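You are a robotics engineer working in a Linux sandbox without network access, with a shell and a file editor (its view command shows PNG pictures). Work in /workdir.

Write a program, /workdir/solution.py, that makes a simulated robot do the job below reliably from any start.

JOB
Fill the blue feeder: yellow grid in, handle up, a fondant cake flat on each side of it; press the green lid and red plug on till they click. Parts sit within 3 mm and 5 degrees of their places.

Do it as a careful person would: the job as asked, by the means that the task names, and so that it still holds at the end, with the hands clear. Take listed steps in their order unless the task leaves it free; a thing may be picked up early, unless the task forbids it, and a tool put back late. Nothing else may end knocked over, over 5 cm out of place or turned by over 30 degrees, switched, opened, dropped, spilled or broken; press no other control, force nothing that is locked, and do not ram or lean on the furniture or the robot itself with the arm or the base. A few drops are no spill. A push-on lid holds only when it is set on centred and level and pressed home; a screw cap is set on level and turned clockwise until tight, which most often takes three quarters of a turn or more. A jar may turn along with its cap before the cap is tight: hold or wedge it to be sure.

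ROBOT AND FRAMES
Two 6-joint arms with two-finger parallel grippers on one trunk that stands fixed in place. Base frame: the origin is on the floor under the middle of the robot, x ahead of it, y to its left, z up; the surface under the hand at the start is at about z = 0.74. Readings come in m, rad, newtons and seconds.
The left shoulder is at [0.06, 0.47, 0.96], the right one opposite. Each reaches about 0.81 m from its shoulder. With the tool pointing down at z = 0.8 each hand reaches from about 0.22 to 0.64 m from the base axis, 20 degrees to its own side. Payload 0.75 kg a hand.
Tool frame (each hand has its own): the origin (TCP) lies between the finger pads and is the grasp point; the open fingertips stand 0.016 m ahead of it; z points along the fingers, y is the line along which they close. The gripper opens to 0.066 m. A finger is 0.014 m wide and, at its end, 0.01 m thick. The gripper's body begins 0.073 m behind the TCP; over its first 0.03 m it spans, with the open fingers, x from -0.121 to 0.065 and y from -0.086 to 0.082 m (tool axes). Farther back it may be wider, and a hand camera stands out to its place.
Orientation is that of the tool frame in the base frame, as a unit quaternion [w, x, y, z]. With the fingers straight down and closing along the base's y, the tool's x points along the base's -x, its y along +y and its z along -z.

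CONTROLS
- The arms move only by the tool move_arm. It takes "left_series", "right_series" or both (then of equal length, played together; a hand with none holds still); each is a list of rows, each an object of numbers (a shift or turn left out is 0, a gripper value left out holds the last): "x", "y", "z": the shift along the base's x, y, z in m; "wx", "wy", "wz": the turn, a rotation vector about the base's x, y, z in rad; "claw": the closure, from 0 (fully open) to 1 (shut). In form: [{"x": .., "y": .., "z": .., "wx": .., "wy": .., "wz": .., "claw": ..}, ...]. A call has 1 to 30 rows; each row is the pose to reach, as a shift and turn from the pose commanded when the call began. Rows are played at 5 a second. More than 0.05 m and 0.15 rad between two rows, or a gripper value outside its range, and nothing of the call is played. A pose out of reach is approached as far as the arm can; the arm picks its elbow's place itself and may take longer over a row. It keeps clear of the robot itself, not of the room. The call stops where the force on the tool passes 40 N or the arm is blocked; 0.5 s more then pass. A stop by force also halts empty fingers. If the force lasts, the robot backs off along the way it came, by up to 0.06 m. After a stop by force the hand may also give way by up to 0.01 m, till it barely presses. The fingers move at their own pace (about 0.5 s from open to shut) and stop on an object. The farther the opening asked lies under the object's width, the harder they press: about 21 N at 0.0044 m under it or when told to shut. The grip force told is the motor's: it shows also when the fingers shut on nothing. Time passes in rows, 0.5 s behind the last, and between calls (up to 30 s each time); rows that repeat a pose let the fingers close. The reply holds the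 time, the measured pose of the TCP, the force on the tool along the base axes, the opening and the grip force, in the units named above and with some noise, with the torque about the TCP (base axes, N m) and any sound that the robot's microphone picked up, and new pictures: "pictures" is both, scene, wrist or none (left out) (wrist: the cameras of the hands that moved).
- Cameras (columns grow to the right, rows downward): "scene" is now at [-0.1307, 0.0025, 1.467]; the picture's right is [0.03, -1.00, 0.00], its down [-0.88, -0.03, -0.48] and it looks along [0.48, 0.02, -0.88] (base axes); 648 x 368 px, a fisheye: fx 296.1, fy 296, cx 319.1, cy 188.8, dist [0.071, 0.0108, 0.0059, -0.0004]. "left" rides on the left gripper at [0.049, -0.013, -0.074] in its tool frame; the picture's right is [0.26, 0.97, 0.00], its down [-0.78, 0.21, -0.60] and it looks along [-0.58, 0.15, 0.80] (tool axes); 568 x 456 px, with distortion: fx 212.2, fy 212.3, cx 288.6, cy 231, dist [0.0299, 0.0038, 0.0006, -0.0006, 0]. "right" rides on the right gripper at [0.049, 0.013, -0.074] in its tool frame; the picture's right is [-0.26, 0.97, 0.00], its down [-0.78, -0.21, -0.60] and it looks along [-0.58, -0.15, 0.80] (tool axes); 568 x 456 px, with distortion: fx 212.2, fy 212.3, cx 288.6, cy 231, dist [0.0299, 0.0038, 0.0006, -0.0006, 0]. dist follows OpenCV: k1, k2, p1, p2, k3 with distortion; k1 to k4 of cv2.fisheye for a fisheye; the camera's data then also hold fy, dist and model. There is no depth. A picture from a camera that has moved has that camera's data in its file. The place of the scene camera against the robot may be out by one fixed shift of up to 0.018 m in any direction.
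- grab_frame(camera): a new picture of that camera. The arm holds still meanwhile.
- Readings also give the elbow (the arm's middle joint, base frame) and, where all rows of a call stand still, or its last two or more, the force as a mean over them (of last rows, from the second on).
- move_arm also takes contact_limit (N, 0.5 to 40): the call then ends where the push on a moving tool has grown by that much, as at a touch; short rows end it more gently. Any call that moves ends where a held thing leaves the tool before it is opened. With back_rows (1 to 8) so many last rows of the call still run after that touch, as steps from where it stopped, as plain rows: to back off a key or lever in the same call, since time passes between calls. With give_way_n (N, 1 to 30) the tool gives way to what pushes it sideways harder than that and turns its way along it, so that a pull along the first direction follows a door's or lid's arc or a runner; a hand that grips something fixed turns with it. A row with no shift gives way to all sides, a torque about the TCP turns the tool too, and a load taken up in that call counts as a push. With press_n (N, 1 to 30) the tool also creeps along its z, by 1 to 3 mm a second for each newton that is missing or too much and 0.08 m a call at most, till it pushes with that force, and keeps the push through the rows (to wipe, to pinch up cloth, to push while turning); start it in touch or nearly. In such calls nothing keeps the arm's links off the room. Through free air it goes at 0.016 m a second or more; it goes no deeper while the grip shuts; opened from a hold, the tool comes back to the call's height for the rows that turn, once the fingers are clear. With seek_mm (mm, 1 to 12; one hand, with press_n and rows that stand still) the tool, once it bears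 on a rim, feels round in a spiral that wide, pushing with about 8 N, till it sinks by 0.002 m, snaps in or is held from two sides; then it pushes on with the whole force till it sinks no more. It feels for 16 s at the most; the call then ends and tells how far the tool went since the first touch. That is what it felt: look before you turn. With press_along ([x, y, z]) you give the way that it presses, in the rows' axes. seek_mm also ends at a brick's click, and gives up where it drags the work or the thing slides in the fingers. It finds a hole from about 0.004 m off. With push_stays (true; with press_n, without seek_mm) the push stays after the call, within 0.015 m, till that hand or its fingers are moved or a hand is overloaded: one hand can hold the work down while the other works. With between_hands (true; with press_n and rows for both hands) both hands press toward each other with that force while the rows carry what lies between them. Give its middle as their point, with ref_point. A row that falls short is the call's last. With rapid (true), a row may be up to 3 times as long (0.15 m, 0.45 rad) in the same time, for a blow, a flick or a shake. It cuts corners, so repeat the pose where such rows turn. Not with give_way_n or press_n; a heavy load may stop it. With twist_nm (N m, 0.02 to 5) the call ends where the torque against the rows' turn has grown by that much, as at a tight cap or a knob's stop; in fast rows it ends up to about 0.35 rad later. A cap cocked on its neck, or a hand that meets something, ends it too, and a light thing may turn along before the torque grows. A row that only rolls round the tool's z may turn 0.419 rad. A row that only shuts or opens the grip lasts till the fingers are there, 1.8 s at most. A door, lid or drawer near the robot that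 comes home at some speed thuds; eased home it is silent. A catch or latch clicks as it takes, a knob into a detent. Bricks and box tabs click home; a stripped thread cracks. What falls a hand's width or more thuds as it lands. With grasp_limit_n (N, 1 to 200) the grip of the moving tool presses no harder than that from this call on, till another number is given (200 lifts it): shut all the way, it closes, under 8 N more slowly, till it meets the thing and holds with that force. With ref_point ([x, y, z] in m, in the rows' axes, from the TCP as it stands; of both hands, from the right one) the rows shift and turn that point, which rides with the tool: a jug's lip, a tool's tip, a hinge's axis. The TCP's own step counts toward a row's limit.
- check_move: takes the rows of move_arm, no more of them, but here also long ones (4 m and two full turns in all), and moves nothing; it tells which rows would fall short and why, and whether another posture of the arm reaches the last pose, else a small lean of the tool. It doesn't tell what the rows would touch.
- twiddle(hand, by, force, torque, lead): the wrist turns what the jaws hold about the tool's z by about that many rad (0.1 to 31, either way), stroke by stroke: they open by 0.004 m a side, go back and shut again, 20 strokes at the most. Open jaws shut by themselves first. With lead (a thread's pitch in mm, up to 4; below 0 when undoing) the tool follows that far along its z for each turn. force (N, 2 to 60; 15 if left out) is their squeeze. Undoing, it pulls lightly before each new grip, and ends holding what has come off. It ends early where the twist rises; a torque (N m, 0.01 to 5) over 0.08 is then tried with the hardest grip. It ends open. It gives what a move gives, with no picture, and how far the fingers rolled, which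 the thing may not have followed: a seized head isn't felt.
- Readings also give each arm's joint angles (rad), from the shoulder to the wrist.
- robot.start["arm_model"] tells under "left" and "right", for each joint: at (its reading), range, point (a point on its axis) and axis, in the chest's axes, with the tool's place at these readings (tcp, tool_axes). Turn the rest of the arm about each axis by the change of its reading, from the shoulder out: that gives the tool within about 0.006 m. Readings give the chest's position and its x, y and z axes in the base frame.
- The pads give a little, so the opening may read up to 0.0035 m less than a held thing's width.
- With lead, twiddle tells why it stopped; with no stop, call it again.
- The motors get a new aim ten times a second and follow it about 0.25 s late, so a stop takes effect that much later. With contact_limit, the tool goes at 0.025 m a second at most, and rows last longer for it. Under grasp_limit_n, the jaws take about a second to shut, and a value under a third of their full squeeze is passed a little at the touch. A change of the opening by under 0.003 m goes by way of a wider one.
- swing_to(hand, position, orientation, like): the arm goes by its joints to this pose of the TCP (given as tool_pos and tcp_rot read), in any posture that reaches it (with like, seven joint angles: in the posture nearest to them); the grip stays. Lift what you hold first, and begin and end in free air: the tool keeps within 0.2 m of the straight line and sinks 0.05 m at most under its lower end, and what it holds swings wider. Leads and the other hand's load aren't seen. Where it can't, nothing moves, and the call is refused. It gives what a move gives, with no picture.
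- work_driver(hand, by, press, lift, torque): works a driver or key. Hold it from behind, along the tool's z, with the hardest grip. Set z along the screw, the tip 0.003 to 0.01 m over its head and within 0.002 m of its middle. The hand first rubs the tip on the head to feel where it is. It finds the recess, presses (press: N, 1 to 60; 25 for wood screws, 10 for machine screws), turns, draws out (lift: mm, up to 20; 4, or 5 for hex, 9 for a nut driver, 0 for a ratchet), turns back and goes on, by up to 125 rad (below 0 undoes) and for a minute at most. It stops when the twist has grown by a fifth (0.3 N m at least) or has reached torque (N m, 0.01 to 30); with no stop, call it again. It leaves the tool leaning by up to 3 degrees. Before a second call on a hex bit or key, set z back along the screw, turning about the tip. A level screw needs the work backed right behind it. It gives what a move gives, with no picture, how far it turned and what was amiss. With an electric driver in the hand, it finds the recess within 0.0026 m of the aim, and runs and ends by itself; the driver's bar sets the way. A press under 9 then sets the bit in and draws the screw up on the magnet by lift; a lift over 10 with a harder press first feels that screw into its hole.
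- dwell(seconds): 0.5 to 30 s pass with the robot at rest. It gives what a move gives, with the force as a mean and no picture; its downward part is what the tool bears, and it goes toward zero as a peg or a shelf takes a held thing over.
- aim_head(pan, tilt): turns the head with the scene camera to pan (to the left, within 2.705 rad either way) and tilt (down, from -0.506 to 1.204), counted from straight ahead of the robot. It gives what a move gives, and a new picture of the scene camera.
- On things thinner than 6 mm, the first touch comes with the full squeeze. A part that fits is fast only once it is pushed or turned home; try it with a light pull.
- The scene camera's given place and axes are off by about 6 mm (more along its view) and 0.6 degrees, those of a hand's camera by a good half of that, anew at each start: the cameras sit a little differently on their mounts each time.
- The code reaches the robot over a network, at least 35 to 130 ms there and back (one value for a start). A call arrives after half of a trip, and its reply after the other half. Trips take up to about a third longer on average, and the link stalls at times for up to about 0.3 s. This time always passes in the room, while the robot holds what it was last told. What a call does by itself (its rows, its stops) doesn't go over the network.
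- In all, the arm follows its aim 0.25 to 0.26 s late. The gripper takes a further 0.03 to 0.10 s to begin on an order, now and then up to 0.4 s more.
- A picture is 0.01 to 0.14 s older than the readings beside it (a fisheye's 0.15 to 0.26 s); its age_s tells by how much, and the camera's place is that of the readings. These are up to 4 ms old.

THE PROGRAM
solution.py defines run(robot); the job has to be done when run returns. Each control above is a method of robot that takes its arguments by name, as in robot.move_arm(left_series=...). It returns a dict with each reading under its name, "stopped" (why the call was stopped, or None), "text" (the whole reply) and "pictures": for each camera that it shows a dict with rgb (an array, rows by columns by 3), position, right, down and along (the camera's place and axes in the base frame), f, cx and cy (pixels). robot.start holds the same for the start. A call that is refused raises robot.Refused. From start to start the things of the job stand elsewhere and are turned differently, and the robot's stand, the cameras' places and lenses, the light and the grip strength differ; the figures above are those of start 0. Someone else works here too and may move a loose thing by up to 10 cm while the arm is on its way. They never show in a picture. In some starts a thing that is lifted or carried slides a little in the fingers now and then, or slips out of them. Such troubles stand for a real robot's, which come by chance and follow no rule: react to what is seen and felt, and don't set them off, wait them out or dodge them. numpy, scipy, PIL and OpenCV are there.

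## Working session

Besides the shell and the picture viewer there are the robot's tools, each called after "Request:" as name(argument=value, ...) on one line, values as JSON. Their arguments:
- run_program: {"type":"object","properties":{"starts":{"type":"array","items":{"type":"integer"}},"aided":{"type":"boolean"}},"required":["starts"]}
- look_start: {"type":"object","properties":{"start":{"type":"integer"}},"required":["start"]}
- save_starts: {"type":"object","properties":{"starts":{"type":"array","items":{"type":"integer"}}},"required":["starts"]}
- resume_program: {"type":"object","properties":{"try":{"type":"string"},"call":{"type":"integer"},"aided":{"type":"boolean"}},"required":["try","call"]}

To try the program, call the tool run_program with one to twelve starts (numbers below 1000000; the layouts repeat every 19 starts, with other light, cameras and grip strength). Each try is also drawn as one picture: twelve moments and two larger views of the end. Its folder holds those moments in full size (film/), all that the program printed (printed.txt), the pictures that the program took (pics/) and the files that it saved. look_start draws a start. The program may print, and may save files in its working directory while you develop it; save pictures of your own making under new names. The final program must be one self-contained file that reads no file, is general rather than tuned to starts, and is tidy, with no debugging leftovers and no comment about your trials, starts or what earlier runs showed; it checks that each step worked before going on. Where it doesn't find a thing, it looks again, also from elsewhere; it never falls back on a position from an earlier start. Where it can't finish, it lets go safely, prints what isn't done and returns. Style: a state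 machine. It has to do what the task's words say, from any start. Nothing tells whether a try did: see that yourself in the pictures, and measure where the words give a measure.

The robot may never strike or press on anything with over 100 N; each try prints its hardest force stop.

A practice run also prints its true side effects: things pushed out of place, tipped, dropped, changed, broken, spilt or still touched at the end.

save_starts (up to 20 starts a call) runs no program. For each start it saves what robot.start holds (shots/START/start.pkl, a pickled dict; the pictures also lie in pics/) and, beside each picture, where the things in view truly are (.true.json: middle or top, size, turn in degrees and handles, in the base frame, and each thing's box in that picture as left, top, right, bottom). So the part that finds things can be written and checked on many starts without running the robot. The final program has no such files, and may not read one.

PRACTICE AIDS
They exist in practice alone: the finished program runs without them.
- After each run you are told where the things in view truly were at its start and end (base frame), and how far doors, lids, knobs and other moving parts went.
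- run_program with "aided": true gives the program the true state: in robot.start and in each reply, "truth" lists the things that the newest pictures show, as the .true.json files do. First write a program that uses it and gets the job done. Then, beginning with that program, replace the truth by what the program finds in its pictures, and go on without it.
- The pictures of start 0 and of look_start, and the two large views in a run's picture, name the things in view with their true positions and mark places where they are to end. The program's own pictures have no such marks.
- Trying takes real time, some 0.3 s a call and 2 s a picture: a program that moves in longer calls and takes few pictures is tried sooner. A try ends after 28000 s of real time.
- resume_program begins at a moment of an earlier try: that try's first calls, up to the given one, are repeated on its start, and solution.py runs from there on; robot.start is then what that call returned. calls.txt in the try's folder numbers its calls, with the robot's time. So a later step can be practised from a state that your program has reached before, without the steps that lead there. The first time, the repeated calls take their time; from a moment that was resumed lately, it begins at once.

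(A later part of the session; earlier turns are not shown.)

```bash
cd /workdir; cat dev/p5_arm.py dev/p6_belief.py
```

```text
# ------------------------------------------------------------------ arms

SIDES = ('left', 'right')
PAD = pose((3.6 * MM, 0, 9.5 * MM))  # the hand's frame, between the pads 6 mm behind the fingertips, in the tool's
FINGERTIPS = np.array([(-7, 0, 6), (7, 0, 6)]) * MM  # the corners of a fingertip, in the hand's frame
PLAY = np.array([3.0, 16.0, 9.0, 4.0, 6.0, 4.0]) * 1e-3  # how far friction lets each joint trail its command
STIFFNESS = np.array([225.0, 165.0, 285.0, 60.0, 150.0, 15.0])  # N m a rad
BACKLASH = np.array([1.0, 1.5, 2.0, 4.0, 5.0, 4.0]) * 1e-3  # how far each joint may be from its reading after a move
DRIFT = np.array([1.5, 2.5, 3.0, 4.0, 4.0, 4.0]) * 1e-3  # how far that may change over a rad of travel
OPEN = 0.066


def other(side):
    return SIDES[side == 'left']


def nominal_mount(side):
    sign = 1 if side == 'left' else -1
    axes = np.c_[[0.26 * sign, 0.97, 0], [-0.78, 0.21 * sign, -0.6], [-0.58, 0.15 * sign, 0.8]]
    return inverse(PAD) @ pose((0.049, -0.013 * sign, -0.074), orthonormal(axes))


def calibrate_mount(view, side, opening):
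    """The hand camera's pose in the hand's frame, from the outlines of the open fingers. None if they don't show."""
    points, tangents, outward = [], [], []
    for sign in (-1, 1):
        inner = opening / MM / 2 + 0.35
        lines = (((5, inner + 1.7, 5.7), (0.266, 0.253, -1), np.linspace(3, 24, 12), (1, 1, 0)),
                 ((0, inner, 5.7), (1, 0, 0), np.linspace(-2.4, 2.4, 6), (0, -1, 1)),
                 ((-5, inner, 5.7), (-0.266, 0.057, -1), np.linspace(3, 36, 12), (-1, -1, 0)))
        for start, direction, steps, out in lines:
            for step in steps:
                points.append((start + step * np.array(direction)) * [1, sign, 1] * MM)
                tangents.append(np.array(direction) * [1, sign, 1])
                outward.append(np.array(out) * [1, sign, 1])
    points, tangents, outward = map(np.array, (points, tangents, outward))
    place = prior = inverse(nominal_mount(side))
    for reach in (26, 24, 16, 8, 4, 2):
        pixels = view.project(apply(place, points))
        normals = unit(view.project(apply(place, points + tangents * 1e-4)) - pixels)[:, ::-1] * [1, -1]
        normals *= np.sign((normals * (view.project(apply(place, points + outward * 1e-4)) - pixels)).sum(1))[:, None]
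        offsets, weights, _ = find_edges(view, 'black', pixels, normals, np.full(len(points), OUTLINE), reach)
        place, _, _, misses = fit_pose(view, place, prior, variances(6, 0.3), points,
                                       pixels + normals * offsets[:, None], normals, weights * 3, reach)
    return inverse(place) if ((weights > 0.5) & (np.abs(misses) < 0.7)).sum() > 0.8 * len(points) else None


class Arm:
    """One arm's kinematics and its latest readings."""

    JOINTS = [0, 1, 3, 4, 5, 6]

    def __init__(self, side, start):
        model = start['arm_model'][side]
        chest = pose(start['chest position'], orthonormal(np.array(start['chest axes']).T))
        self.side = side
        self.rest = np.array(model['at'])[self.JOINTS]
        self.limits = np.array(model['range'])[self.JOINTS]
        self.points = apply(chest, model['point'])[self.JOINTS]
        self.axes = unit(np.array(model['axis'])[self.JOINTS] @ chest[:3, :3].T)
        self.tool = chest @ pose(model['tcp'], orthonormal(np.array(model['tool_axes']).T))
        self.shoulder = self.points[1]
        self.play = np.zeros(6)  # how far the command is ahead of the readings
        self.ways = np.zeros(6)  # which way each joint was last driven
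        self.read(start)

    def read(self, reply):
        """Takes the joints from the tool's pose, which is read more finely than they are."""
        w, *xyz = reply[f'{self.side}_tcp_rot']
        fine = self.solve(pose(reply[f'{self.side}_tool_pos'], Rotation.from_quat([*xyz, w]).as_matrix()))
        coarse = np.array(reply[f'{self.side}_joint angles'])[self.JOINTS]
        self.joints = fine if fine is not None and np.abs(fine - coarse).max() < 0.03 else coarse
        self.opening = reply[f'{self.side}_width']

    def forward(self, joints):
        rotation, shift = np.eye(3), np.zeros(3)
        for axis, point, change in zip(self.axes, self.points, joints - self.rest):
            step = turn(axis * change)
            shift, rotation = shift + rotation @ (point - step @ point), rotation @ step
        return pose(shift, rotation) @ self.tool

    def slopes(self, place):
        """How a pose that rides on the hand shifts and turns with each joint, one column a joint."""
        mount = inverse(self.forward(self.joints)) @ place
        return np.array([difference(self.forward(self.joints + step) @ mount, place) / 1e-5
                         for step in np.eye(6) * 1e-5]).T

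    def elbow(self, joints):
        waist, lift = self.axes[:2] * (joints - self.rest)[:2, None]
        return self.shoulder + turn(waist) @ turn(lift) @ (self.points[2] - self.shoulder)

    def wrist(self, tool):
        return apply(tool @ inverse(self.tool), self.points[4])

    def solve(self, tool):
        """The joints for a pose of the tool, elbow up and wrist bent down; None beyond the arm's length."""
        waist, lift, bend, twist, pitch, roll = self.axes
        upper, fore = self.points[2] - self.shoulder, self.points[4] - self.points[2]
        goal = self.wrist(tool) - self.shoulder
        cosine = (goal @ goal - upper @ upper - fore @ fore) / (2 * np.linalg.norm(upper) * np.linalg.norm(fore))
        if abs(cosine) > 0.995:
            return None
        change = np.zeros(6)
        change[0] = angle_about(waist, upper + fore, goal)
        change[2] = np.arccos(cosine) - angle_about(bend, upper, fore)
        change[1] = angle_about(lift, upper + turn(bend * change[2]) @ fore, turn(-waist * change[0]) @ goal)
        arm = turn(waist * change[0]) @ turn(lift * change[1]) @ turn(bend * change[2])
        remaining = arm.T @ tool[:3, :3] @ self.tool[:3, :3].T
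        change[4] = np.arccos(np.clip(twist @ remaining @ roll, -1, 1)) - angle_about(pitch, twist, roll)
        change[3] = angle_about(twist, turn(pitch * change[4]) @ roll, remaining @ roll)
        remaining = turn(-pitch * change[4]) @ turn(-twist * change[3]) @ remaining
        change[5] = angle_about(roll, pitch, remaining @ pitch)
        return wrapped(self.rest + change)


# ------------------------------------------------------------------ belief

def leans(angles, directions):
    return [angle * DEG * turn(UP * way * DEG)[0] for angle in angles for way in range(0, 360, 360 // directions)]


FAINT = 0.35
LEANS = {
    'yellow': [np.zeros(3), *leans((13, 27), 4)],
    'green': [np.zeros(3), *leans((13, 27), 4)],
    'cream': [np.zeros(3), *leans((14, 28), 4), *leans((45, 90), 2)],
    'red': [np.zeros(3), *leans((30,), 4), *leans((53, 90), 12), *leans((180,), 1)],
}


class Belief:
    """A Kalman estimate of the arms' reading errors, the scene camera's pose and the parts' poses.

    A part's pose is kept relative to its parent: the table (None), a hand or another part.
    """

    def __init__(self, arms):
        self.arms = arms
        self.mounts = {side: nominal_mount(side) for side in SIDES}
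        self.parents, self.lost = {}, set()
        self.values, self.blocks = {}, {}
        names = [side + kind for side in SIDES for kind in (' joints', ' pad')] + ['scene', *SHAPES]
        for index, name in enumerate(names):
            self.blocks[name] = slice(6 * index, 6 * index + 6)
        self.cov = np.zeros((6 * len(names), 6 * len(names)))
        for side in SIDES:
            self._reset(side + ' joints', np.zeros(6), np.diag((np.array([1, 1.2, 1.2, 3, 2, 2.5]) * DEG) ** 2))
            self._reset(side + ' pad', PAD, variances(3.5, 0.5))

    def _reset(self, name, value, spread):
        block = self.blocks[name]
        self.cov[block, :] = self.cov[:, block] = 0
        self.cov[block, block], self.values[name] = spread, value

    def loosen(self, name, spread):
        self.cov[self.blocks[name], self.blocks[name]] += spread

    def set_scene_camera(self, read_pose):
        self._reset('scene', read_pose, variances(10, 0.7))

    def set_mount(self, side, mount):
        self.mounts[side] = mount
        self._reset(side + ' pad', PAD, variances(1.2, 0.5))

    def doubt_arm(self, side, spreads):
        self.loosen(side + ' joints', np.diag(spreads ** 2))

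    def put(self, name, place, parent, spread):
        """Starts a part afresh at that pose in the base frame."""
        self.parents[name] = parent
        self.lost.discard(name)
        self._reset(name, inverse(self.place(parent)) @ place, spread)

    def root(self, name):
        """The part that this one sits in or on, in the end; itself if it is loose."""
        return self.root(self.parents[name]) if self.parents.get(name) in SHAPES else name

    def lose(self, name):
        self.lost.add(self.root(name))

    def known(self):
        return [name for name in self.parents if self.root(name) not in self.lost]

    def held_by(self, side):
        return [name for name in self.known() if self.parents[name] == side]

    def place(self, name, values=None):
        """The pose of a part or a hand in the base frame."""
        values = values or self.values
        if name is None:
            return np.eye(4)
        if name in SIDES:
            return self.arms[name].forward(self.arms[name].joints + values[name + ' joints']) @ values[name + ' pad']
        return self.place(self.parents[name], values) @ values[name]

    def camera(self, name, values=None):
        return (values or self.values)['scene'] if name == 'scene' else self.place(name, values) @ self.mounts[name]

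    def joints_for(self, side, hand):
        """The readings at which the hand truly has that pose, or None."""
        joints = self.arms[side].solve(hand @ inverse(self.values[side + ' pad']))
        return None if joints is None else joints - self.values[side + ' joints']

    def hand_at(self, side, joints):
        return self.arms[side].forward(joints + self.values[side + ' joints']) @ self.values[side + ' pad']

    def _chain(self, name):
        if name is None or name == 'scene':
            return [name] if name else []
        return [name + ' joints', name + ' pad'] if name in SIDES else [name] + self._chain(self.parents[name])

    @staticmethod
    def _stepped(value, step):
        return value + step if value.ndim == 1 else nudged(value, step)

    def relative(self, camera, name):
        """A part's pose in a camera's frame, and how it changes with the whole estimate."""
        def seen(values):
            return inverse(self.camera(camera, values)) @ self.place(name, values)

        here, slopes = seen(self.values), np.zeros((6, len(self.cov)))
        for key in set(self._chain(camera)) ^ set(self._chain(name)):
            for index, step in enumerate(np.eye(6) * 1e-5):
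                moved = seen({**self.values, key: self._stepped(self.values[key], step)})
                slopes[:, self.blocks[key].start + index] = difference(moved, here) / 1e-5
        return here, slopes

    def leeway(self, name):
        """How far a part, and what it sits on, may have been moved or have slid unnoticed, as a covariance."""
        spread = np.zeros_like(self.cov)
        for key in set(self._chain(name)) & set(SHAPES):
            parent, block = self.parents[key], self.blocks[key]
            spread[block, block] = (variances((7, 7, 0), (0, 0, 5)) if parent is None else
                                    variances((3, 0.3, 3), (1, 5, 2)) if parent in SIDES else variances(1, 1))
        return spread

    def fuse(self, camera, name, sighting, first=True):
        """Takes a sighting in. A surprise is put down to the part having moved, unless it has just been seen."""
        scale = np.r_[np.ones(3), np.full(3, 20.0)]
        strengths, directions = np.linalg.eigh(sighting.information * np.outer(scale, scale))
        roots, directions = np.sqrt(strengths[strengths > 1e3]), directions[:, strengths > 1e3]
        whiten = (directions * roots).T / scale
        offset = directions.T @ (sighting.pull * scale) / roots
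        roughness = 0.4 if name in CAKES else 0.08
        noise = np.eye(len(roots)) + whiten @ variances(roughness, roughness) @ whiten.T
        start, step = dict(self.values), np.zeros(len(self.cov))

        def surprise():
            return miss @ np.linalg.solve(slopes @ self.cov @ slopes.T + noise, miss)

        for round_ in range(3):
            here, slopes = self.relative(camera, name)
            slopes = whiten @ slopes
            miss = slopes @ step - whiten @ difference(here, sighting.place) - offset
            self.surprise = self.surprise if round_ else surprise()  #dev
            if round_ == 0 and surprise() > 30:
                leeway = self.leeway(name) * first
                self.cov += leeway
                self.cov += leeway * np.clip(surprise() / 2 - 3, 0, 30)
                for side in set(SIDES) & {camera, self.parents[name]}:
                    self.doubt_arm(side, DRIFT * (0.5 if first else 1.5))
            gain = self.cov @ slopes.T @ np.linalg.inv(slopes @ self.cov @ slopes.T + noise)
            step = gain @ miss
            self.values = {key: self._stepped(value, step[self.blocks[key]]) for key, value in start.items()}
        self.cov -= gain @ slopes @ self.cov
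        self.cov = (self.cov + self.cov.T) / 2

    def bodies(self, camera):
        """The names of the known parts, and their shapes and poses in a camera's frame."""
        to_camera, names = inverse(self.camera(camera)), self.known()
        shapes = [CAKE_IN_SHADE if name in CAKES and self.parents[name] == FEEDER else SHAPES[name] for name in names]
        return names, [(shape, to_camera @ self.place(name)) for name, shape in zip(names, shapes)]

    def sight(self, camera, view, name, thorough=False, faint=False):
        """Looks for a part where it is believed to be, then ever farther round there. Returns a sighting or None."""
        names, bodies = self.bodies(camera)
        index, slopes = names.index(name), self.relative(camera, name)[1]
        narrow = slopes @ self.cov @ slopes.T + variances(0.7, 0.4)
        wide = narrow + slopes @ self.leeway(name) @ slopes.T
        shape, expected = bodies[index]
        searches = [(expected, narrow), (expected, wide)][:2 - faint]
        if thorough:
            scale = np.r_[np.ones(3), np.full(3, 0.05)]
            sizes, directions = np.linalg.eigh(wide * np.outer(scale, scale))
            searches += [(nudged(expected, directions[:, k] / scale * np.sqrt(sizes[k]) * far), wide)
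                         for far in (2, -2, 4, -4) for k in (5, 4, 3)]
        best, to_beat = None, FAINT if faint else 0.5
        for count, (start, spread) in enumerate(searches):
            bodies[index] = shape, start
            sighting, handicap = track(view, bodies, index, spread), (0, 0.04, 0.12)[min(count, 2)]
            if sighting and sighting.edges > 25 and sighting.support - handicap > to_beat:
                best, to_beat = sighting, sighting.support - handicap
            self.last = sighting  #dev
            if best and best.support > (0.75 if count else 0.9):
                break
        return best

    def observe(self, views, names):
        """Brings the parts up to date from the cameras' views, in their order. Returns those that no camera saw.

        A glimpse of a large part counts only beside a good view of it, or where there is none to be had.
        """
        unseen = list(names)
        for thorough, choosy, faint in ((0, 1, 0), (1, 1, 0), (0, 0, 0), (0, 0, 1)):
            pairs = sorted(itertools.product(views, unseen), key=lambda pair: self.parents[pair[1]] != pair[0])
            for camera, name in pairs:
                sighting = self.sight(camera, views[camera], name, thorough, faint)
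                if sighting and choosy and name in unseen and name in (FEEDER, GRID, LID) and sighting.edges < 60:
                    sighting = None
                if sighting:
                    self.fuse(camera, name, sighting, name in unseen)
                    unseen = [rest for rest in unseen if rest != name]
                note(camera + '!' * thorough, name, sighting or self.last, self.surprise if sighting else -1)  #dev
        return unseen

    def _saved(self):
        return dict(self.values), dict(self.parents), set(self.lost), self.cov.copy()

    def _restore(self, saved):
        self.values, self.parents, self.lost, self.cov = (item.copy() for item in saved)

    def _is_twin(self, camera, name, place):
        """Whether that camera sees another part of the same shape, which is known, just there."""
        eye, middle = self.camera(camera)[:3, 3], UP * SHAPES[name].height / 2
        line = unit(apply(place, middle) - eye)
        return any(np.linalg.norm(np.cross(line, apply(self.place(twin), middle) - eye)) < 0.025
                   for twin in self.known() if twin != name and SHAPES[twin] is SHAPES[name])

    def heights(self, points, without):
        """The height of what lies under each of the points: the table, or a part other than that one."""
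        eye = np.r_[points[:, :2].mean(0), 100.0]
        bodies = [(SHAPES[name], pose(-eye) @ self.place(name))
                  for name in self.known() if name != without and self.parents[name] not in SIDES]
        return np.maximum(eye[2] - first_hits(bodies, unit(points - eye))[0], TABLE)

    def search(self, camera, view, name):
        """Searches the whole table for an upright part, along with what it sits on. Returns whether it was found."""
        shape, root, found, before = SHAPES[name], self.root(name), [], self._saved()
        old_yaw = yaw_of(self.place(root)) if root in self.parents else 0
        seat = np.eye(4) if root == name else inverse(self.place(root)) @ self.place(name)
        yaws = {'blue': range(0, 180, 30), 'cream': (0,), 'red': (0,)}.get(shape.colour, (0, 90))
        spread = variances((8, 8, 0.1), (0.1, 0.1, 0.1 if name == PLUG else 12))

        def stand(place):
            base = place @ inverse(seat)
            yaw = old_yaw + wrapped(yaw_of(base) - old_yaw, np.pi)
            self.put(root, flat_pose(*base[:2, 3], TABLE, yaw), None, spread)

        for place in likely_places(view, self.camera(camera), shape, TABLE + seat[2, 3], 4 if name in CAKES else 2):
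            if not self._is_twin(camera, name, place):
                for yaw in yaws:
                    stand(place @ flat_pose(0, 0, 0, yaw * DEG))
                    found.append(self.sight(camera, view, name))
            if any(found) and name not in CAKES:
                break
        if not any(found):
            self._restore(before)
            return False
        stand(self.camera(camera) @ max(filter(None, found), key=lambda sighting: sighting.support).place)
        sighting = self.sight(camera, view, name)
        if sighting:
            self.fuse(camera, name, sighting)
        return True

    def top(self, name):
        return apply(self.place(name), SHAPES[name].edges(np.zeros(3))[:, :3])[:, 2].max()

    def let_down(self, name, place):
        """The pose, shifted up or down till the part just touches whatever is under it."""
        points = apply(place, SHAPES[name].edges(np.zeros(3))[:, :3])
        return raised(place, (self.heights(points, name) - points[:, 2]).max())

    def resting_poses(self, name, spots):
        """Ways in which a part might lie at these spots."""
        middle = pose(UP * SHAPES[name].height / 2)
        for spot, lean in itertools.product(spots, LEANS[SHAPES[name].colour]):
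            place = flat_pose(*spot[:3, 3], yaw_of(spot)) @ middle @ pose(rotation=turn(lean)) @ inverse(middle)
            yield self.let_down(name, place)

    def search_fallen(self, views, name, spots):
        """Searches for a part that may lean, or lie on others, at these spots and wherever its colour shows."""
        shape, before, spots, guesses = SHAPES[name], self._saved(), list(spots), []
        for camera, floor in itertools.product(views, (TABLE, TABLE + SHAPES[FEEDER].height)):
            places = likely_places(views[camera], self.camera(camera), shape, floor, 3)
            for place in [place for place in places if not self._is_twin(camera, name, place)][:1 + (name in CAKES)]:
                if all(np.linalg.norm((place - spot)[:2, 3]) > 0.02 for spot in spots):
                    spots += [place, place @ flat_pose(0, 0, 0, 90 * DEG)] if name in (GRID, LID) else [place]
        places = list(self.resting_poses(name, spots))
        for camera in [camera for camera in views if camera in SIDES] or views:
            eye, others = self.camera(camera), self.bodies(camera)[1]
            for place in places:
                sighting = track(views[camera], [(shape, inverse(eye) @ place), *others], 0, variances(6, 8))
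                if sighting and sighting.edges > 20 and not self._is_twin(camera, name, eye @ sighting.place):
                    guesses.append((sighting.support, eye @ sighting.place))
        guesses.sort(key=lambda guess: -guess[0])
        best, to_beat, tried = before, 0.3, []
        for _, place in guesses:
            if len(tried) < 8 and all(np.linalg.norm(apply(place - old, np.eye(3) * 0.03)) > 0.01 for old in tried):
                tried.append(place)
                self._restore(before)
                merit = self._try_out(views, name, place)
                note('?', name + show(difference(self.place(name), pose(UP * TABLE))) + '%.2f' % merit, None, 0)  #dev
                if merit > to_beat:
                    best, to_beat = self._saved(), merit
        self._restore(best)
        return best is not before

    def _try_out(self, views, name, place):
        """Takes a part to lie about there, flat if it is nearly so. Returns how well the views bear that out."""
        floor = self.heights(place[None, :3, 3], name)[0]
        flat = place[2, 2] > np.cos(9 * DEG) and -4 * MM < place[2, 3] - floor < 10 * MM
        if flat:
            self.put(name, flat_pose(*place[:2, 3], floor, yaw_of(place)), None, variances((4, 4, 0.5), (0.3, 0.3, 4)))
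        else:
            self.put(name, place, None, variances(4, 4))
        merit = 0.0
        for camera, view in views.items():
            sighting = self.sight(camera, view, name)
            if sighting:
                self.fuse(camera, name, sighting, False)
                merit += sighting.support - 0.4 + 0.05 * flat
        return merit
```

```bash
cd /workdir; cat dev/p7_plan.py dev/p8_rig.py
```

```text
# ------------------------------------------------------------------ planning

Step = collections.namedtuple('Step', 'part host seats round grip_height grip_width entry drop tolerance')
CAKE_SEATS = [flat_pose(0, side * 31.5 * MM, 6.7 * MM) for side in (-1, 1)]
STEPS = (
    Step(GRID, FEEDER, [flat_pose(0, 0, 4 * MM)], False, 32 * MM, 4 * MM, 50 * MM, 0, (0.7, 0.7, 0.8)),
    *(Step(cake, FEEDER, CAKE_SEATS, False, 35 * MM, 42 * MM, 47.3 * MM, 22 * MM, (1.1, 0.7, 1.5)) for cake in CAKES),
    Step(LID, FEEDER, [flat_pose(0, 0, 46 * MM)], False, 21 * MM, 37 * MM, 8 * MM, 0, (0.8, 0.8, 0.8)),
    Step(PLUG, LID, [flat_pose(0, 0, 20 * MM)], True, 20 * MM, 30 * MM, 8 * MM, 0, (0.65, 0.65, 5.0)),
)
SEATING, RIGHTING, ROLLING = 'seating', 'righting', 'rolling'  # the last two are for parts that have fallen over
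Plan = collections.namedtuple('Plan', 'cost purpose side pick grip seat')  # the part turns in the pads from pick to grip
NO_PLAN = Plan(np.inf, None, None, None, None, None)
PLATFORM_EDGE, PLATFORM_TOP = 0.185, 0.835
BACK_OF_BENCH, BACK_HEIGHT = 0.68, 1.0
CLUTTER_HEIGHT = 0.022
FOLDED = np.array([-0.2, 1.8])  # the shoulder and the elbow of an arm that is drawn in
TILTS = (0, 10, -10, *range(15, 70, 5), *range(-20, -70, -10))  # of a hand against the part that it grips
SKEWS = (0, 6, -6, 12, -12)  # the same, sideways, for a part at the edge of the arm's reach


def hand_rotation(heading, tilt):
    """Fingers down, leaning by tilt toward the heading, with the camera behind them."""
    return turn(UP * heading) @ turn([0, -tilt, 0]) @ np.diag([-1.0, 1.0, -1.0])


def tilt_cost(degrees):
    """Leaning backward brings the long side of the gripper down, so that is the last resort."""
    return (degrees / 14) ** 2 + 40 * (degrees < -27)


def hand_balls(opening):
    """Balls (x, y, z, radius) that enclose a hand from a little behind its fingertips, in its frame."""
    half = opening / MM / 2
    chains = [((0, side * (half + 7), -20, 10), (0, side * (half + 14), -65, 18), 3) for side in (-1, 1)] + [
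        ((-4, -68, -102, 20), (-4, 68, -102, 20), 5), ((42, 0, -100, 21), (-55, 0, -120, 25), 2),
        ((-98, 0, -115, 30), (-4, 0, -140, 42), 2), ((-4, 0, -175, 40), (-4, 0, -210, 40), 2)]
    return np.vstack([np.linspace(*chain) for chain in chains]) * MM


def finger_points(opening):
    """Points on the ends of the open fingers, in the hand's frame."""
    half = opening / MM / 2
    return np.array([(x, side * (half + y), z) for side in (-1, 1) for x in (-7, 0, 7)
                     for y, z in ((0, 6), (2, 6), (4, 6), (6, 6), (8, 6), (10, 6), (12, -2), (14, -10))]) * MM


def moved_balls(place, balls):
    return np.c_[apply(place, balls[:, :3]), balls[:, 3]]


def gap_between(balls, others):
    return (np.linalg.norm(balls[:, None, :3] - others[:, :3], axis=2) - balls[:, 3:] - others[:, 3]).min()


class Planner:
    """Chooses grips, viewpoints and paths from what is believed of the scene."""

    def __init__(self, belief):
        self.belief, self.arms = belief, belief.arms

    def strain(self, side, joints):
        """How awkward a posture is; infinite if the arm can't work in it."""
        if joints is None:
            return np.inf
        arm = self.arms[side]
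        stretch = np.linalg.norm(arm.wrist(arm.forward(joints)) - arm.shoulder)
        margin = min((joints - arm.limits[:, 0]).min(), (arm.limits[:, 1] - joints).min())
        if stretch > 0.598 or joints[4] < 0.22 or margin < 0.05:
            return np.inf
        excess = np.array([(stretch - 0.55) / 0.02, (stretch - 0.58) / 0.003,
                           (0.6 - joints[4]) / 0.15, (0.3 - margin) / 0.1])
        return (np.maximum(excess, 0) ** 2).sum() + 0.3 * joints[3] ** 2

    def balls(self, side, joints, opening=OPEN):
        """Balls round a hand, its forearm and what it holds."""
        arm, hand = self.arms[side], self.belief.hand_at(side, joints)
        forearm = np.linspace(arm.wrist(arm.forward(joints)), arm.elbow(joints), 6)[1:]
        groups = [moved_balls(hand, hand_balls(opening)), np.c_[forearm, np.full(5, 0.042)]]
        for name in self.belief.held_by(side):
            shape = SHAPES[name]
            base = [(x * shape.half_length, y * shape.half_width, 0, 0) for x in (-1, 0, 1) for y in (-1, 0, 1)]
            groups.append(moved_balls(hand @ self.belief.values[name], np.array(base)))
        return np.vstack(groups)

    def obstacles(self, without=()):
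        """The parts that no hand holds, as (base frame to box frame, half sizes)."""
        return [(inverse(self.belief.place(name) @ pose(UP * SHAPES[name].height / 2)),
                 np.array([SHAPES[name].half_length, SHAPES[name].half_width, SHAPES[name].height / 2]))
                for name in self.belief.known() if self.belief.parents[name] not in SIDES and name not in without]

    @staticmethod
    def gap(balls, obstacles, floor=TABLE):
        """The least distance from the balls to the obstacles, the table and the robot's own platform."""
        centres = balls[:, :3]
        gaps = [centres[:, 2] - floor, np.maximum(centres[:, 0] - PLATFORM_EDGE, centres[:, 2] - PLATFORM_TOP)]
        for to_box, half in obstacles:
            beyond = np.abs(apply(to_box, centres)) - half
            gaps.append(np.linalg.norm(np.maximum(beyond, 0), axis=1) + np.minimum(beyond.max(1), 0))
        return (np.min(gaps, axis=0) - balls[:, 3]).min()

    @staticmethod
    def overhang(balls):
        """How far the balls reach to the back of the bench, where tall things may stand."""
        return max(0.0, np.minimum(balls[:, 0] - BACK_OF_BENCH, BACK_HEIGHT - balls[:, 2]).max() + 0.03)

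    def effort(self, side, hand, opening, obstacles, rise):
        """The cost of working with the hand at that pose and of coming down to it from above."""
        cost = max(self.strain(side, self.belief.joints_for(side, raised(hand, up))) for up in (0, rise))
        cost += tilt_cost(-np.arcsin(hand[2, 0]) / DEG) / 2
        if np.isfinite(cost):
            balls = moved_balls(hand, hand_balls(opening))
            gap = self.gap(balls[[1, 2, *range(4, len(balls))]], obstacles)
            cost += (max(0, 0.02 - gap) / 0.005) ** 2 + (self.overhang(balls) / 0.02) ** 2 if gap > 0 else np.inf
        return cost

    def pick_cost(self, step, side, pick, obstacles):
        hand = self.belief.place(step.part) @ pick
        if hand[2, 2] > -0.4 or abs(hand[2, 1]) > 0.55:
            return np.inf
        cost = (hand[2, 1] / 0.2) ** 2 + self.effort(side, hand, step.grip_width + 0.016, obstacles, 0.06)
        if np.isfinite(cost):
            tips = apply(hand, finger_points(step.grip_width + 0.012))
            cost += np.inf if (self.belief.heights(tips, step.part) > tips[:, 2]).any() else 0
        return cost

    def seat_cost(self, step, side, grip, seat, obstacles):
        hand = raised(self.belief.place(step.host) @ seat @ grip, step.drop)
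        return self.effort(side, hand, step.grip_width, obstacles, step.entry + 0.03 - step.drop)

    def cost(self, step, plan):
        obstacles = self.obstacles([step.part])
        return (self.pick_cost(step, plan.side, plan.pick, obstacles)
                + self.seat_cost(step, plan.side, plan.grip, plan.seat, obstacles))

    def best_turn(self, step, side, grip, seat, obstacles):
        """Of the seat's equivalent turns, the easiest with this grip. Returns its cost and the turned seat."""
        seats = [seat @ flat_pose(0, 0, 0, yaw * DEG) for yaw in range(0, 360, 20 if step.round else 180)]
        return min(((self.seat_cost(step, side, grip, seat, obstacles), seat) for seat in seats),
                   key=lambda option: option[0])

    def plan(self, step, seat):
        """The easiest way to take a part to a seat with one grip; its side is None if there is none."""
        obstacles, best = self.obstacles([step.part]), NO_PLAN
        headings, skews = (range(0, 360, 15), [0]) if step.part in (LID, PLUG) else ((0, 180), SKEWS)
        ways = list(itertools.product(headings, skews))
        for tilt, side in itertools.product(TILTS, SIDES):
            grips = [pose(UP * step.grip_height, hand_rotation(heading * DEG, tilt * DEG)) for heading, _ in ways]
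            picks = [nudged(grip, np.eye(6)[3] * skew * DEG) for grip, (_, skew) in zip(grips, ways)]
            costs = [self.pick_cost(step, side, pick, obstacles) + (skew / 3) ** 2
                     for pick, (_, skew) in zip(picks, ways) if tilt_cost(tilt) < best.cost]
            for index in np.argsort(costs)[:1 if step.round else None]:
                if costs[index] < best.cost:
                    cost, turned = self.best_turn(step, side, grips[index], seat, obstacles)
                    if costs[index] + cost < best.cost:
                        best = Plan(costs[index] + cost, SEATING, side, picks[index], grips[index], turned)
        return best

    def righting(self, step, spots):
        """The easiest way to set the plug, which has fallen over, down at one of the spots and nearer to upright."""
        obstacles, best = self.obstacles([PLUG]), NO_PLAN
        steepest = min(lean_of(self.belief.place(PLUG)) - 30 * DEG, 113 * DEG)
        grips = [pose(UP * 12 * MM, hand_rotation(heading * DEG, tilt * DEG))
                 for heading in range(0, 360, 15) for tilt in range(-180, 180, 5)]
        for side in SIDES:
            picks = [(self.pick_cost(step, side, grip, obstacles), grip) for grip in grips]
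            picks = [(cost, grip) for cost, grip in picks if cost < best.cost]
            for tilt in range(-35, 55, 5) if picks else ():
                hands = [pose((*spot[:2, 3], TABLE + 15 * MM), hand_rotation(heading * DEG, tilt * DEG))
                         for spot in spots for heading in range(0, 360, 30)]
                efforts = [self.effort(side, hand, step.grip_width, obstacles, 0.04) for hand in hands]
                for cost, grip in picks:
                    rest = hands[np.argmin(efforts)] @ inverse(grip)
                    cost += min(efforts) + lean_of(rest) / (2 * DEG)
                    if lean_of(rest) < steepest and cost < best.cost:
                        seat = inverse(self.belief.place(step.host)) @ self.belief.let_down(PLUG, rest)
                        best = Plan(cost, RIGHTING, side, grip, grip, seat)
        return best

    def rolling(self, step):
        """The easiest way to roll a cake over from its side: a finger pushes it as the hand goes from pick to grip."""
        obstacles, best, place = self.obstacles([step.part]), NO_PLAN, self.belief.place(step.part)
        middle, seat = apply(place, UP * SHAPES[step.part].height / 2), inverse(self.belief.place(step.host)) @ place
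        for tilt, side, heading, way in itertools.product(TILTS, SIDES, (0, 180), (-1, 1)):
            start = pose(middle + UP * 14 * MM, hand_rotation(yaw_of(place) + heading * DEG, tilt * DEG))
            ahead = way * start[:3, 1]
            end = pose(start[:3, 3] + ahead * 56 * MM + UP * 22 * MM, start[:3, :3])
            cost = self.effort(side, end, OPEN, obstacles, 0.04) + 20 * (ahead[0] < -0.5 and middle[0] < 0.36)
            if cost < best.cost:
                landing = np.array([middle + place[:3, 0] * x + ahead * y
                                    for x in np.linspace(-0.05, 0.05, 11) for y in np.linspace(0.02, 0.1, 9)])
                cost += 200 * (self.belief.heights(landing, step.part) > middle[2] - 15 * MM).mean()
                cost += self.pick_cost(step, side, inverse(place) @ start, obstacles)
                if cost < best.cost:
                    best = Plan(cost, ROLLING, side, inverse(place) @ start, inverse(place) @ end, seat)
        return best

    def viewpoint(self, side, target, others):
        """Joints from which that hand's camera sees round the target, clear of the other arm's balls; or None."""
        centre, obstacles, options = target[:3, 3], self.obstacles(), []
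        rim = apply(target, [(x, y, 0) for x in (-0.058, 0, 0.058) for y in (-0.066, 0, 0.066)])
        for distance, elevation, heading in itertools.product((0.22, 0.26, 0.3, 0.35), (32, 42, 52), range(0, 360, 15)):
            elevation, heading = elevation * DEG, heading * DEG
            eye = centre - distance * turn(UP * heading) @ [np.cos(elevation), 0, -np.sin(elevation)]
            rotation = hand_rotation(heading, 76 * DEG - elevation)
            joints = self.belief.joints_for(side, pose(eye - rotation @ self.belief.mounts[side][:3, 3], rotation))
            cost = 0.3 * self.strain(side, joints)
            if np.isfinite(cost):
                balls = self.balls(side, joints)
                room = min(gap_between(balls, others), self.gap(balls, obstacles, TABLE + CLUTTER_HEIGHT))
                if room > 0.035 and not self.overhang(balls):
                    lines = np.linspace(eye, rim, 20)[:-2, :, None]
                    hidden = (np.linalg.norm(lines - others[:, :3], axis=3) < others[:, 3]).any((0, 2)).mean()
                    cost += (distance / 0.12) ** 2 + 8 * hidden + (max(0, 0.06 - room) / 0.015) ** 2
                    cost += np.cos(2 * (heading - yaw_of(target))) ** 2 + abs(elevation / DEG - 42) / 15
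                    options.append((cost + (np.abs(joints - self.arms[side].joints).max() > 0.15), joints))
        return min(options, key=lambda option: option[0])[1] if options else None

    def lifted(self, side, path):
        """The path, lifted at the shoulder wherever it would come near something on the bench."""
        obstacles, shoulder, lifts = self.obstacles(), np.eye(6)[1], np.zeros(len(path))
        for index, joints in enumerate(path):
            while lifts[index] < 0.7:
                balls = self.balls(side, joints - shoulder * lifts[index])
                if self.gap(balls, obstacles, TABLE + CLUTTER_HEIGHT) > 0.022 and self.overhang(balls) < 0.015:
                    break
                lifts[index] += 0.015
        apart = np.abs(np.subtract.outer(np.arange(len(path)), np.arange(len(path))))
        lifts = (lifts - 0.025 * np.maximum(apart - 1, 0)).max(1)
        return [*(path - np.outer(lifts, shoulder)), path[-1]]

    def route(self, side, goal):
        """A path in joints to the goal, swung outward or drawn in if the other arm is in the way; or None."""
        start, partner = self.arms[side].joints, self.balls(other(side), self.arms[other(side)].joints)

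        def room(joints):
            return gap_between(self.balls(side, joints), partner)

        def detour(joints, kind):
            if kind == 3:
                return np.r_[joints[0], (joints[1:3] + FOLDED) / 2, joints[3:]]
            return joints - np.eye(6)[0] * np.clip(joints[0] + 0.3, 0, 0.35 * kind)

        if room(goal) < 0.025:
            return None
        needed = min(0.04, room(start) - 0.004, room(goal) - 0.004)
        for leave, arrive in sorted(itertools.product(range(4), repeat=2), key=sum):
            corners = [start, detour(start, leave), detour(goal, arrive), goal]
            legs = [np.linspace(a, b, int(np.ceil(np.abs(b - a).max() / 0.06)), endpoint=False)
                    for a, b in zip(corners, corners[1:])]
            path = self.lifted(side, np.vstack([*legs, goal]))
            if min(map(room, path)) > needed:
                return path
        return None

# ------------------------------------------------------------------ moving and looking

class Trouble(Exception):
    """Something that makes the present try at a step pointless."""


class Rig:
    """Moves the arms by their joints, making up for friction, and keeps the belief up to date."""

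    ROW = np.array([0.025, 0.09])  # the longest shift and turn of a row

    def __init__(self, robot):
        self.robot = robot
        self.arms = {side: Arm(side, robot.start) for side in SIDES}
        self.belief = Belief(self.arms)
        self.planner = Planner(self.belief)
        self.whites, self.views, self.calibrated, self.stirred = {}, {}, set(), set()
        self.clicks = 0  # how many parts were heard to click home and not to pop loose again
        self._take(robot.start)
        self.belief.set_scene_camera(self.views['scene'].read_pose)
        self.calibrate()

    def _take(self, reply):
        for side, arm in self.arms.items():
            before = arm.joints
            arm.read(reply)
            self.belief.doubt_arm(side, DRIFT * np.sqrt(np.abs(arm.joints - before).max()))
        self.views = {camera: View(picture, self.whites.get(camera))
                      for camera, picture in (reply.get('pictures') or {}).items()}
        self.whites.update({camera: view.white for camera, view in self.views.items()})
        heard = ' '.join(re.findall('heard:(.*)', reply['text']))
        self.clicks += len(re.findall('snap|click', heard)) - heard.count('pop')
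        return reply

    def calibrate(self):
        """Finds where the hand cameras sit, if that isn't known yet and the newest pictures show it."""
        for side in set(SIDES) & set(self.views) - self.calibrated:
            mount = calibrate_mount(self.views[side], side, self.arms[side].opening)
            trace('mount', side, mount is not None)  #dev
            if mount is not None:
                self.belief.set_mount(side, mount)
                self.calibrated.add(side)

    def aim_head(self, pan, tilt):
        self._take(self.robot.aim_head(pan=pan, tilt=tilt))
        self.belief.set_scene_camera(self.views['scene'].read_pose)
        return {'scene': self.views['scene']}

    # -- moving

    def _command(self, side, aims, slack=0.045):
        """Commands these joints, one row each."""
        arm = self.arms[side]
        origin = arm.forward(arm.joints + arm.play)
        self.stirred.add(side)
        for first in range(0, len(aims), 30):
            tools = [arm.forward(aim) for aim in aims[first:first + 30]]
            rows = [dict(zip(('x', 'y', 'z', 'wx', 'wy', 'wz'), map(float, difference(tool, origin))))
                    for tool in tools]
            reply = self._take(self.robot.move_arm(**{side + '_series': rows}))
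            stopped = reply['stopped'] or ('out of reach' in reply['text'] and f'the {side} arm is at a limit')
            origin = tools[-1]
            arm.play = aims[first:first + 30][-1] - arm.joints
            if stopped or np.linalg.norm(origin[:3, 3] - arm.forward(arm.joints)[:3, 3]) > slack:
                arm.play, arm.ways = arm.play * (not stopped), np.zeros(6)
                raise Trouble(stopped or f'the {side} arm fell short')

    def follow(self, side, path, pace=1.0):
        """Takes the arm through these readings of its joints, to within a few millimetres."""
        arm = self.arms[side]
        joints, play, aims = arm.joints, arm.play, []
        for goal in path:
            change = goal - joints
            lead = np.where(np.abs(change) > 1e-3, np.sign(change) * PLAY, play)
            step = difference(arm.forward(goal + lead), arm.forward(joints + play))
            count = np.ceil(max(*np.linalg.norm(step.reshape(2, 3), axis=1) / self.ROW / pace,
                                np.abs(change).max() / 0.12, 1))
            aims += list(np.linspace(joints + play, goal + lead, int(count) + 1)[1:])
            joints, play = goal, lead
        last = aims[-2] if len(aims) > 1 else arm.joints + arm.play
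        self._command(side, aims[:-1] + [0.25 * last + 0.75 * aims[-1], aims[-1]])
        arm.play, arm.ways = play, np.sign(play)

    def joints_for(self, side, hand):
        joints = self.belief.joints_for(side, hand)
        if joints is None:
            raise Trouble(f'a pose is out of reach of the {side} hand')
        return joints

    def glide(self, side, hand):
        """Takes the hand to a pose along a straight line."""
        start = self.belief.place(side)
        step = difference(hand, start)
        parts = np.linspace(0, 1, 2 + int(np.linalg.norm(step[:3]) / 0.02))[1:]
        self.follow(side, [self.joints_for(side, nudged(start, step * part)) for part in parts], 0.5)

    def rise(self, side, height):
        """Lifts the hand: straight up if the arm reaches there, else by the shoulder."""
        above = raised(self.belief.place(side), height)
        if self.belief.joints_for(side, above) is None:
            self.follow(side, [self.arms[side].joints - np.eye(6)[1] * height / 0.6], 0.5)
        else:
            self.glide(side, above)

    def steer(self, side, name, goal, tolerance):
        """Lowers a hand, or the part that it holds, onto a pose in short steps, till it is there or bears on something.

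        The wrist makes up for the way the shoulder and the elbow stick and slip.
        """
        arm, commanded, clicks = self.arms[side], self.belief.place(name)[2, 3], self.clicks
        steps = []  #dev
        for _ in range(30):
            here, hand = self.belief.place(name), self.belief.place(side)
            miss, off = difference(goal, here), misfit(here, goal, tolerance)
            steps.append(f'{off:.1f}/{-miss[2] / MM:.0f}')  #dev
            down = min(-miss[2], 4 * MM) * (-miss[2] > 1.5 * MM and off < 2.5)
            if (not down and off < 1) or commanded < here[2, 3] - 18 * MM or self.clicks > clicks:
                break
            change = self.joints_for(side, raised(hand, -down)) - self.joints_for(side, hand)
            change[3:] += 0.75 * np.linalg.solve(arm.slopes(here)[[0, 1, 5], 3:], miss[[0, 1, 5]])
            ways = np.sign(change) * (np.abs(change) > 1e-3)
            kick, arm.ways = PLAY * np.repeat([0.7, 0.45], 3) * (ways - arm.ways), ways
            self._command(side, [arm.joints + arm.play + change + kick])
            commanded -= down
        trace('   steer', *steps, show(difference(self.belief.place(name), goal)))  #dev

    def bring(self, side, name, goal, tolerance):
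        """Brings a hand, or the part that it holds, to a pose from above."""
        for _ in range(2):
            miss = difference(goal, self.belief.place(name))
            if sideways(miss) > 3 * MM or leaning(miss) > 1.8 * DEG or miss[2] > 2.5 * MM:
                height = np.clip(-miss[2] - 10 * MM, 9 * MM, None)
                self.glide(side, raised(goal, height) @ inverse(self.belief.place(name)) @ self.belief.place(side))
        self.steer(side, name, goal, tolerance)

    def parking(self, side):
        sign = 1 if side == 'left' else -1
        return self.joints_for(side, pose((0.36, 0.55 * sign, 0.98), hand_rotation(-sign * 30 * DEG, 0)))

    def travel(self, side, goal):
        """Goes round the parts and the other arm to a posture; the other arm makes way if it must."""
        path = self.planner.route(side, goal)
        aside = self.planner.route(other(side), self.parking(other(side))) if path is None else None
        if aside is not None:
            self.follow(other(side), aside)
            path = self.planner.route(side, goal)
        if path is None:
            raise Trouble('the arms are in each other\'s way')
        self.follow(side, path)

    def park(self, side):
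        if np.abs(self.parking(side) - self.arms[side].joints).max() > 0.15:
            self.travel(side, self.parking(side))

    def set_opening(self, side, opening):
        if abs(opening - self.arms[side].opening) > 1 * MM:
            self._take(self.robot.move_arm(**{side + '_series': [{'claw': float(np.clip(1 - opening / OPEN, 0, 1))}]}))

    def bear_down(self, side, force):
        """Pushes straight down by commanding the joints as far ahead as that force bends them."""
        arm = self.arms[side]
        bend = -force * arm.slopes(self.belief.place(side))[2] / STIFFNESS
        shares = *np.linspace(0, 1, 9)[1:], 1, 1, 1
        self._command(side, [arm.joints + arm.play + bend * share for share in shares], slack=np.inf)
        trace('   press', force, LOG[-1][2][side + '_contact_force'], LOG[-1][2][side + '_tool_pos'])  #dev

    def ease_off(self, side, lift=0.0):
        """Takes the push off all joints, and then turns the shoulder alone up by lift, which drags nothing along."""
        arm = self.arms[side]
        easing = np.linspace(arm.joints + arm.play, arm.joints, 7)[1:]
        lifting = [arm.joints - np.eye(6)[1] * angle for angle in np.arange(0, lift, 0.015)]
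        self._command(side, [*easing, *lifting], slack=np.inf)
        arm.ways = np.zeros(6)

    # -- looking

    def snap(self, cameras):
        """Takes new pictures with these cameras, the arms at rest."""
        hands = [camera for camera in cameras if camera in SIDES]
        which = 'wrist' if 'scene' not in cameras else 'both' if hands else 'scene'
        rows = {side + '_series': [{'z': 0.0}] for side in hands or SIDES[:1]}
        self._take(self.robot.move_arm(**rows, pictures=which))
        self.belief.loosen('scene', variances(0.1, 0.01))
        for side in SIDES:
            self.belief.doubt_arm(side, BACKLASH * (1 if side in self.stirred else 0.15))
        self.stirred.clear()
        return {camera: self.views[camera] for camera in cameras}

    def look(self, cameras, *names):
        """Brings the parts up to date from new pictures. Returns those that no camera saw."""
        unseen = self.belief.observe(self.snap(cameras), names)
        overlay(self, cameras, names)  #dev
        return unseen
```

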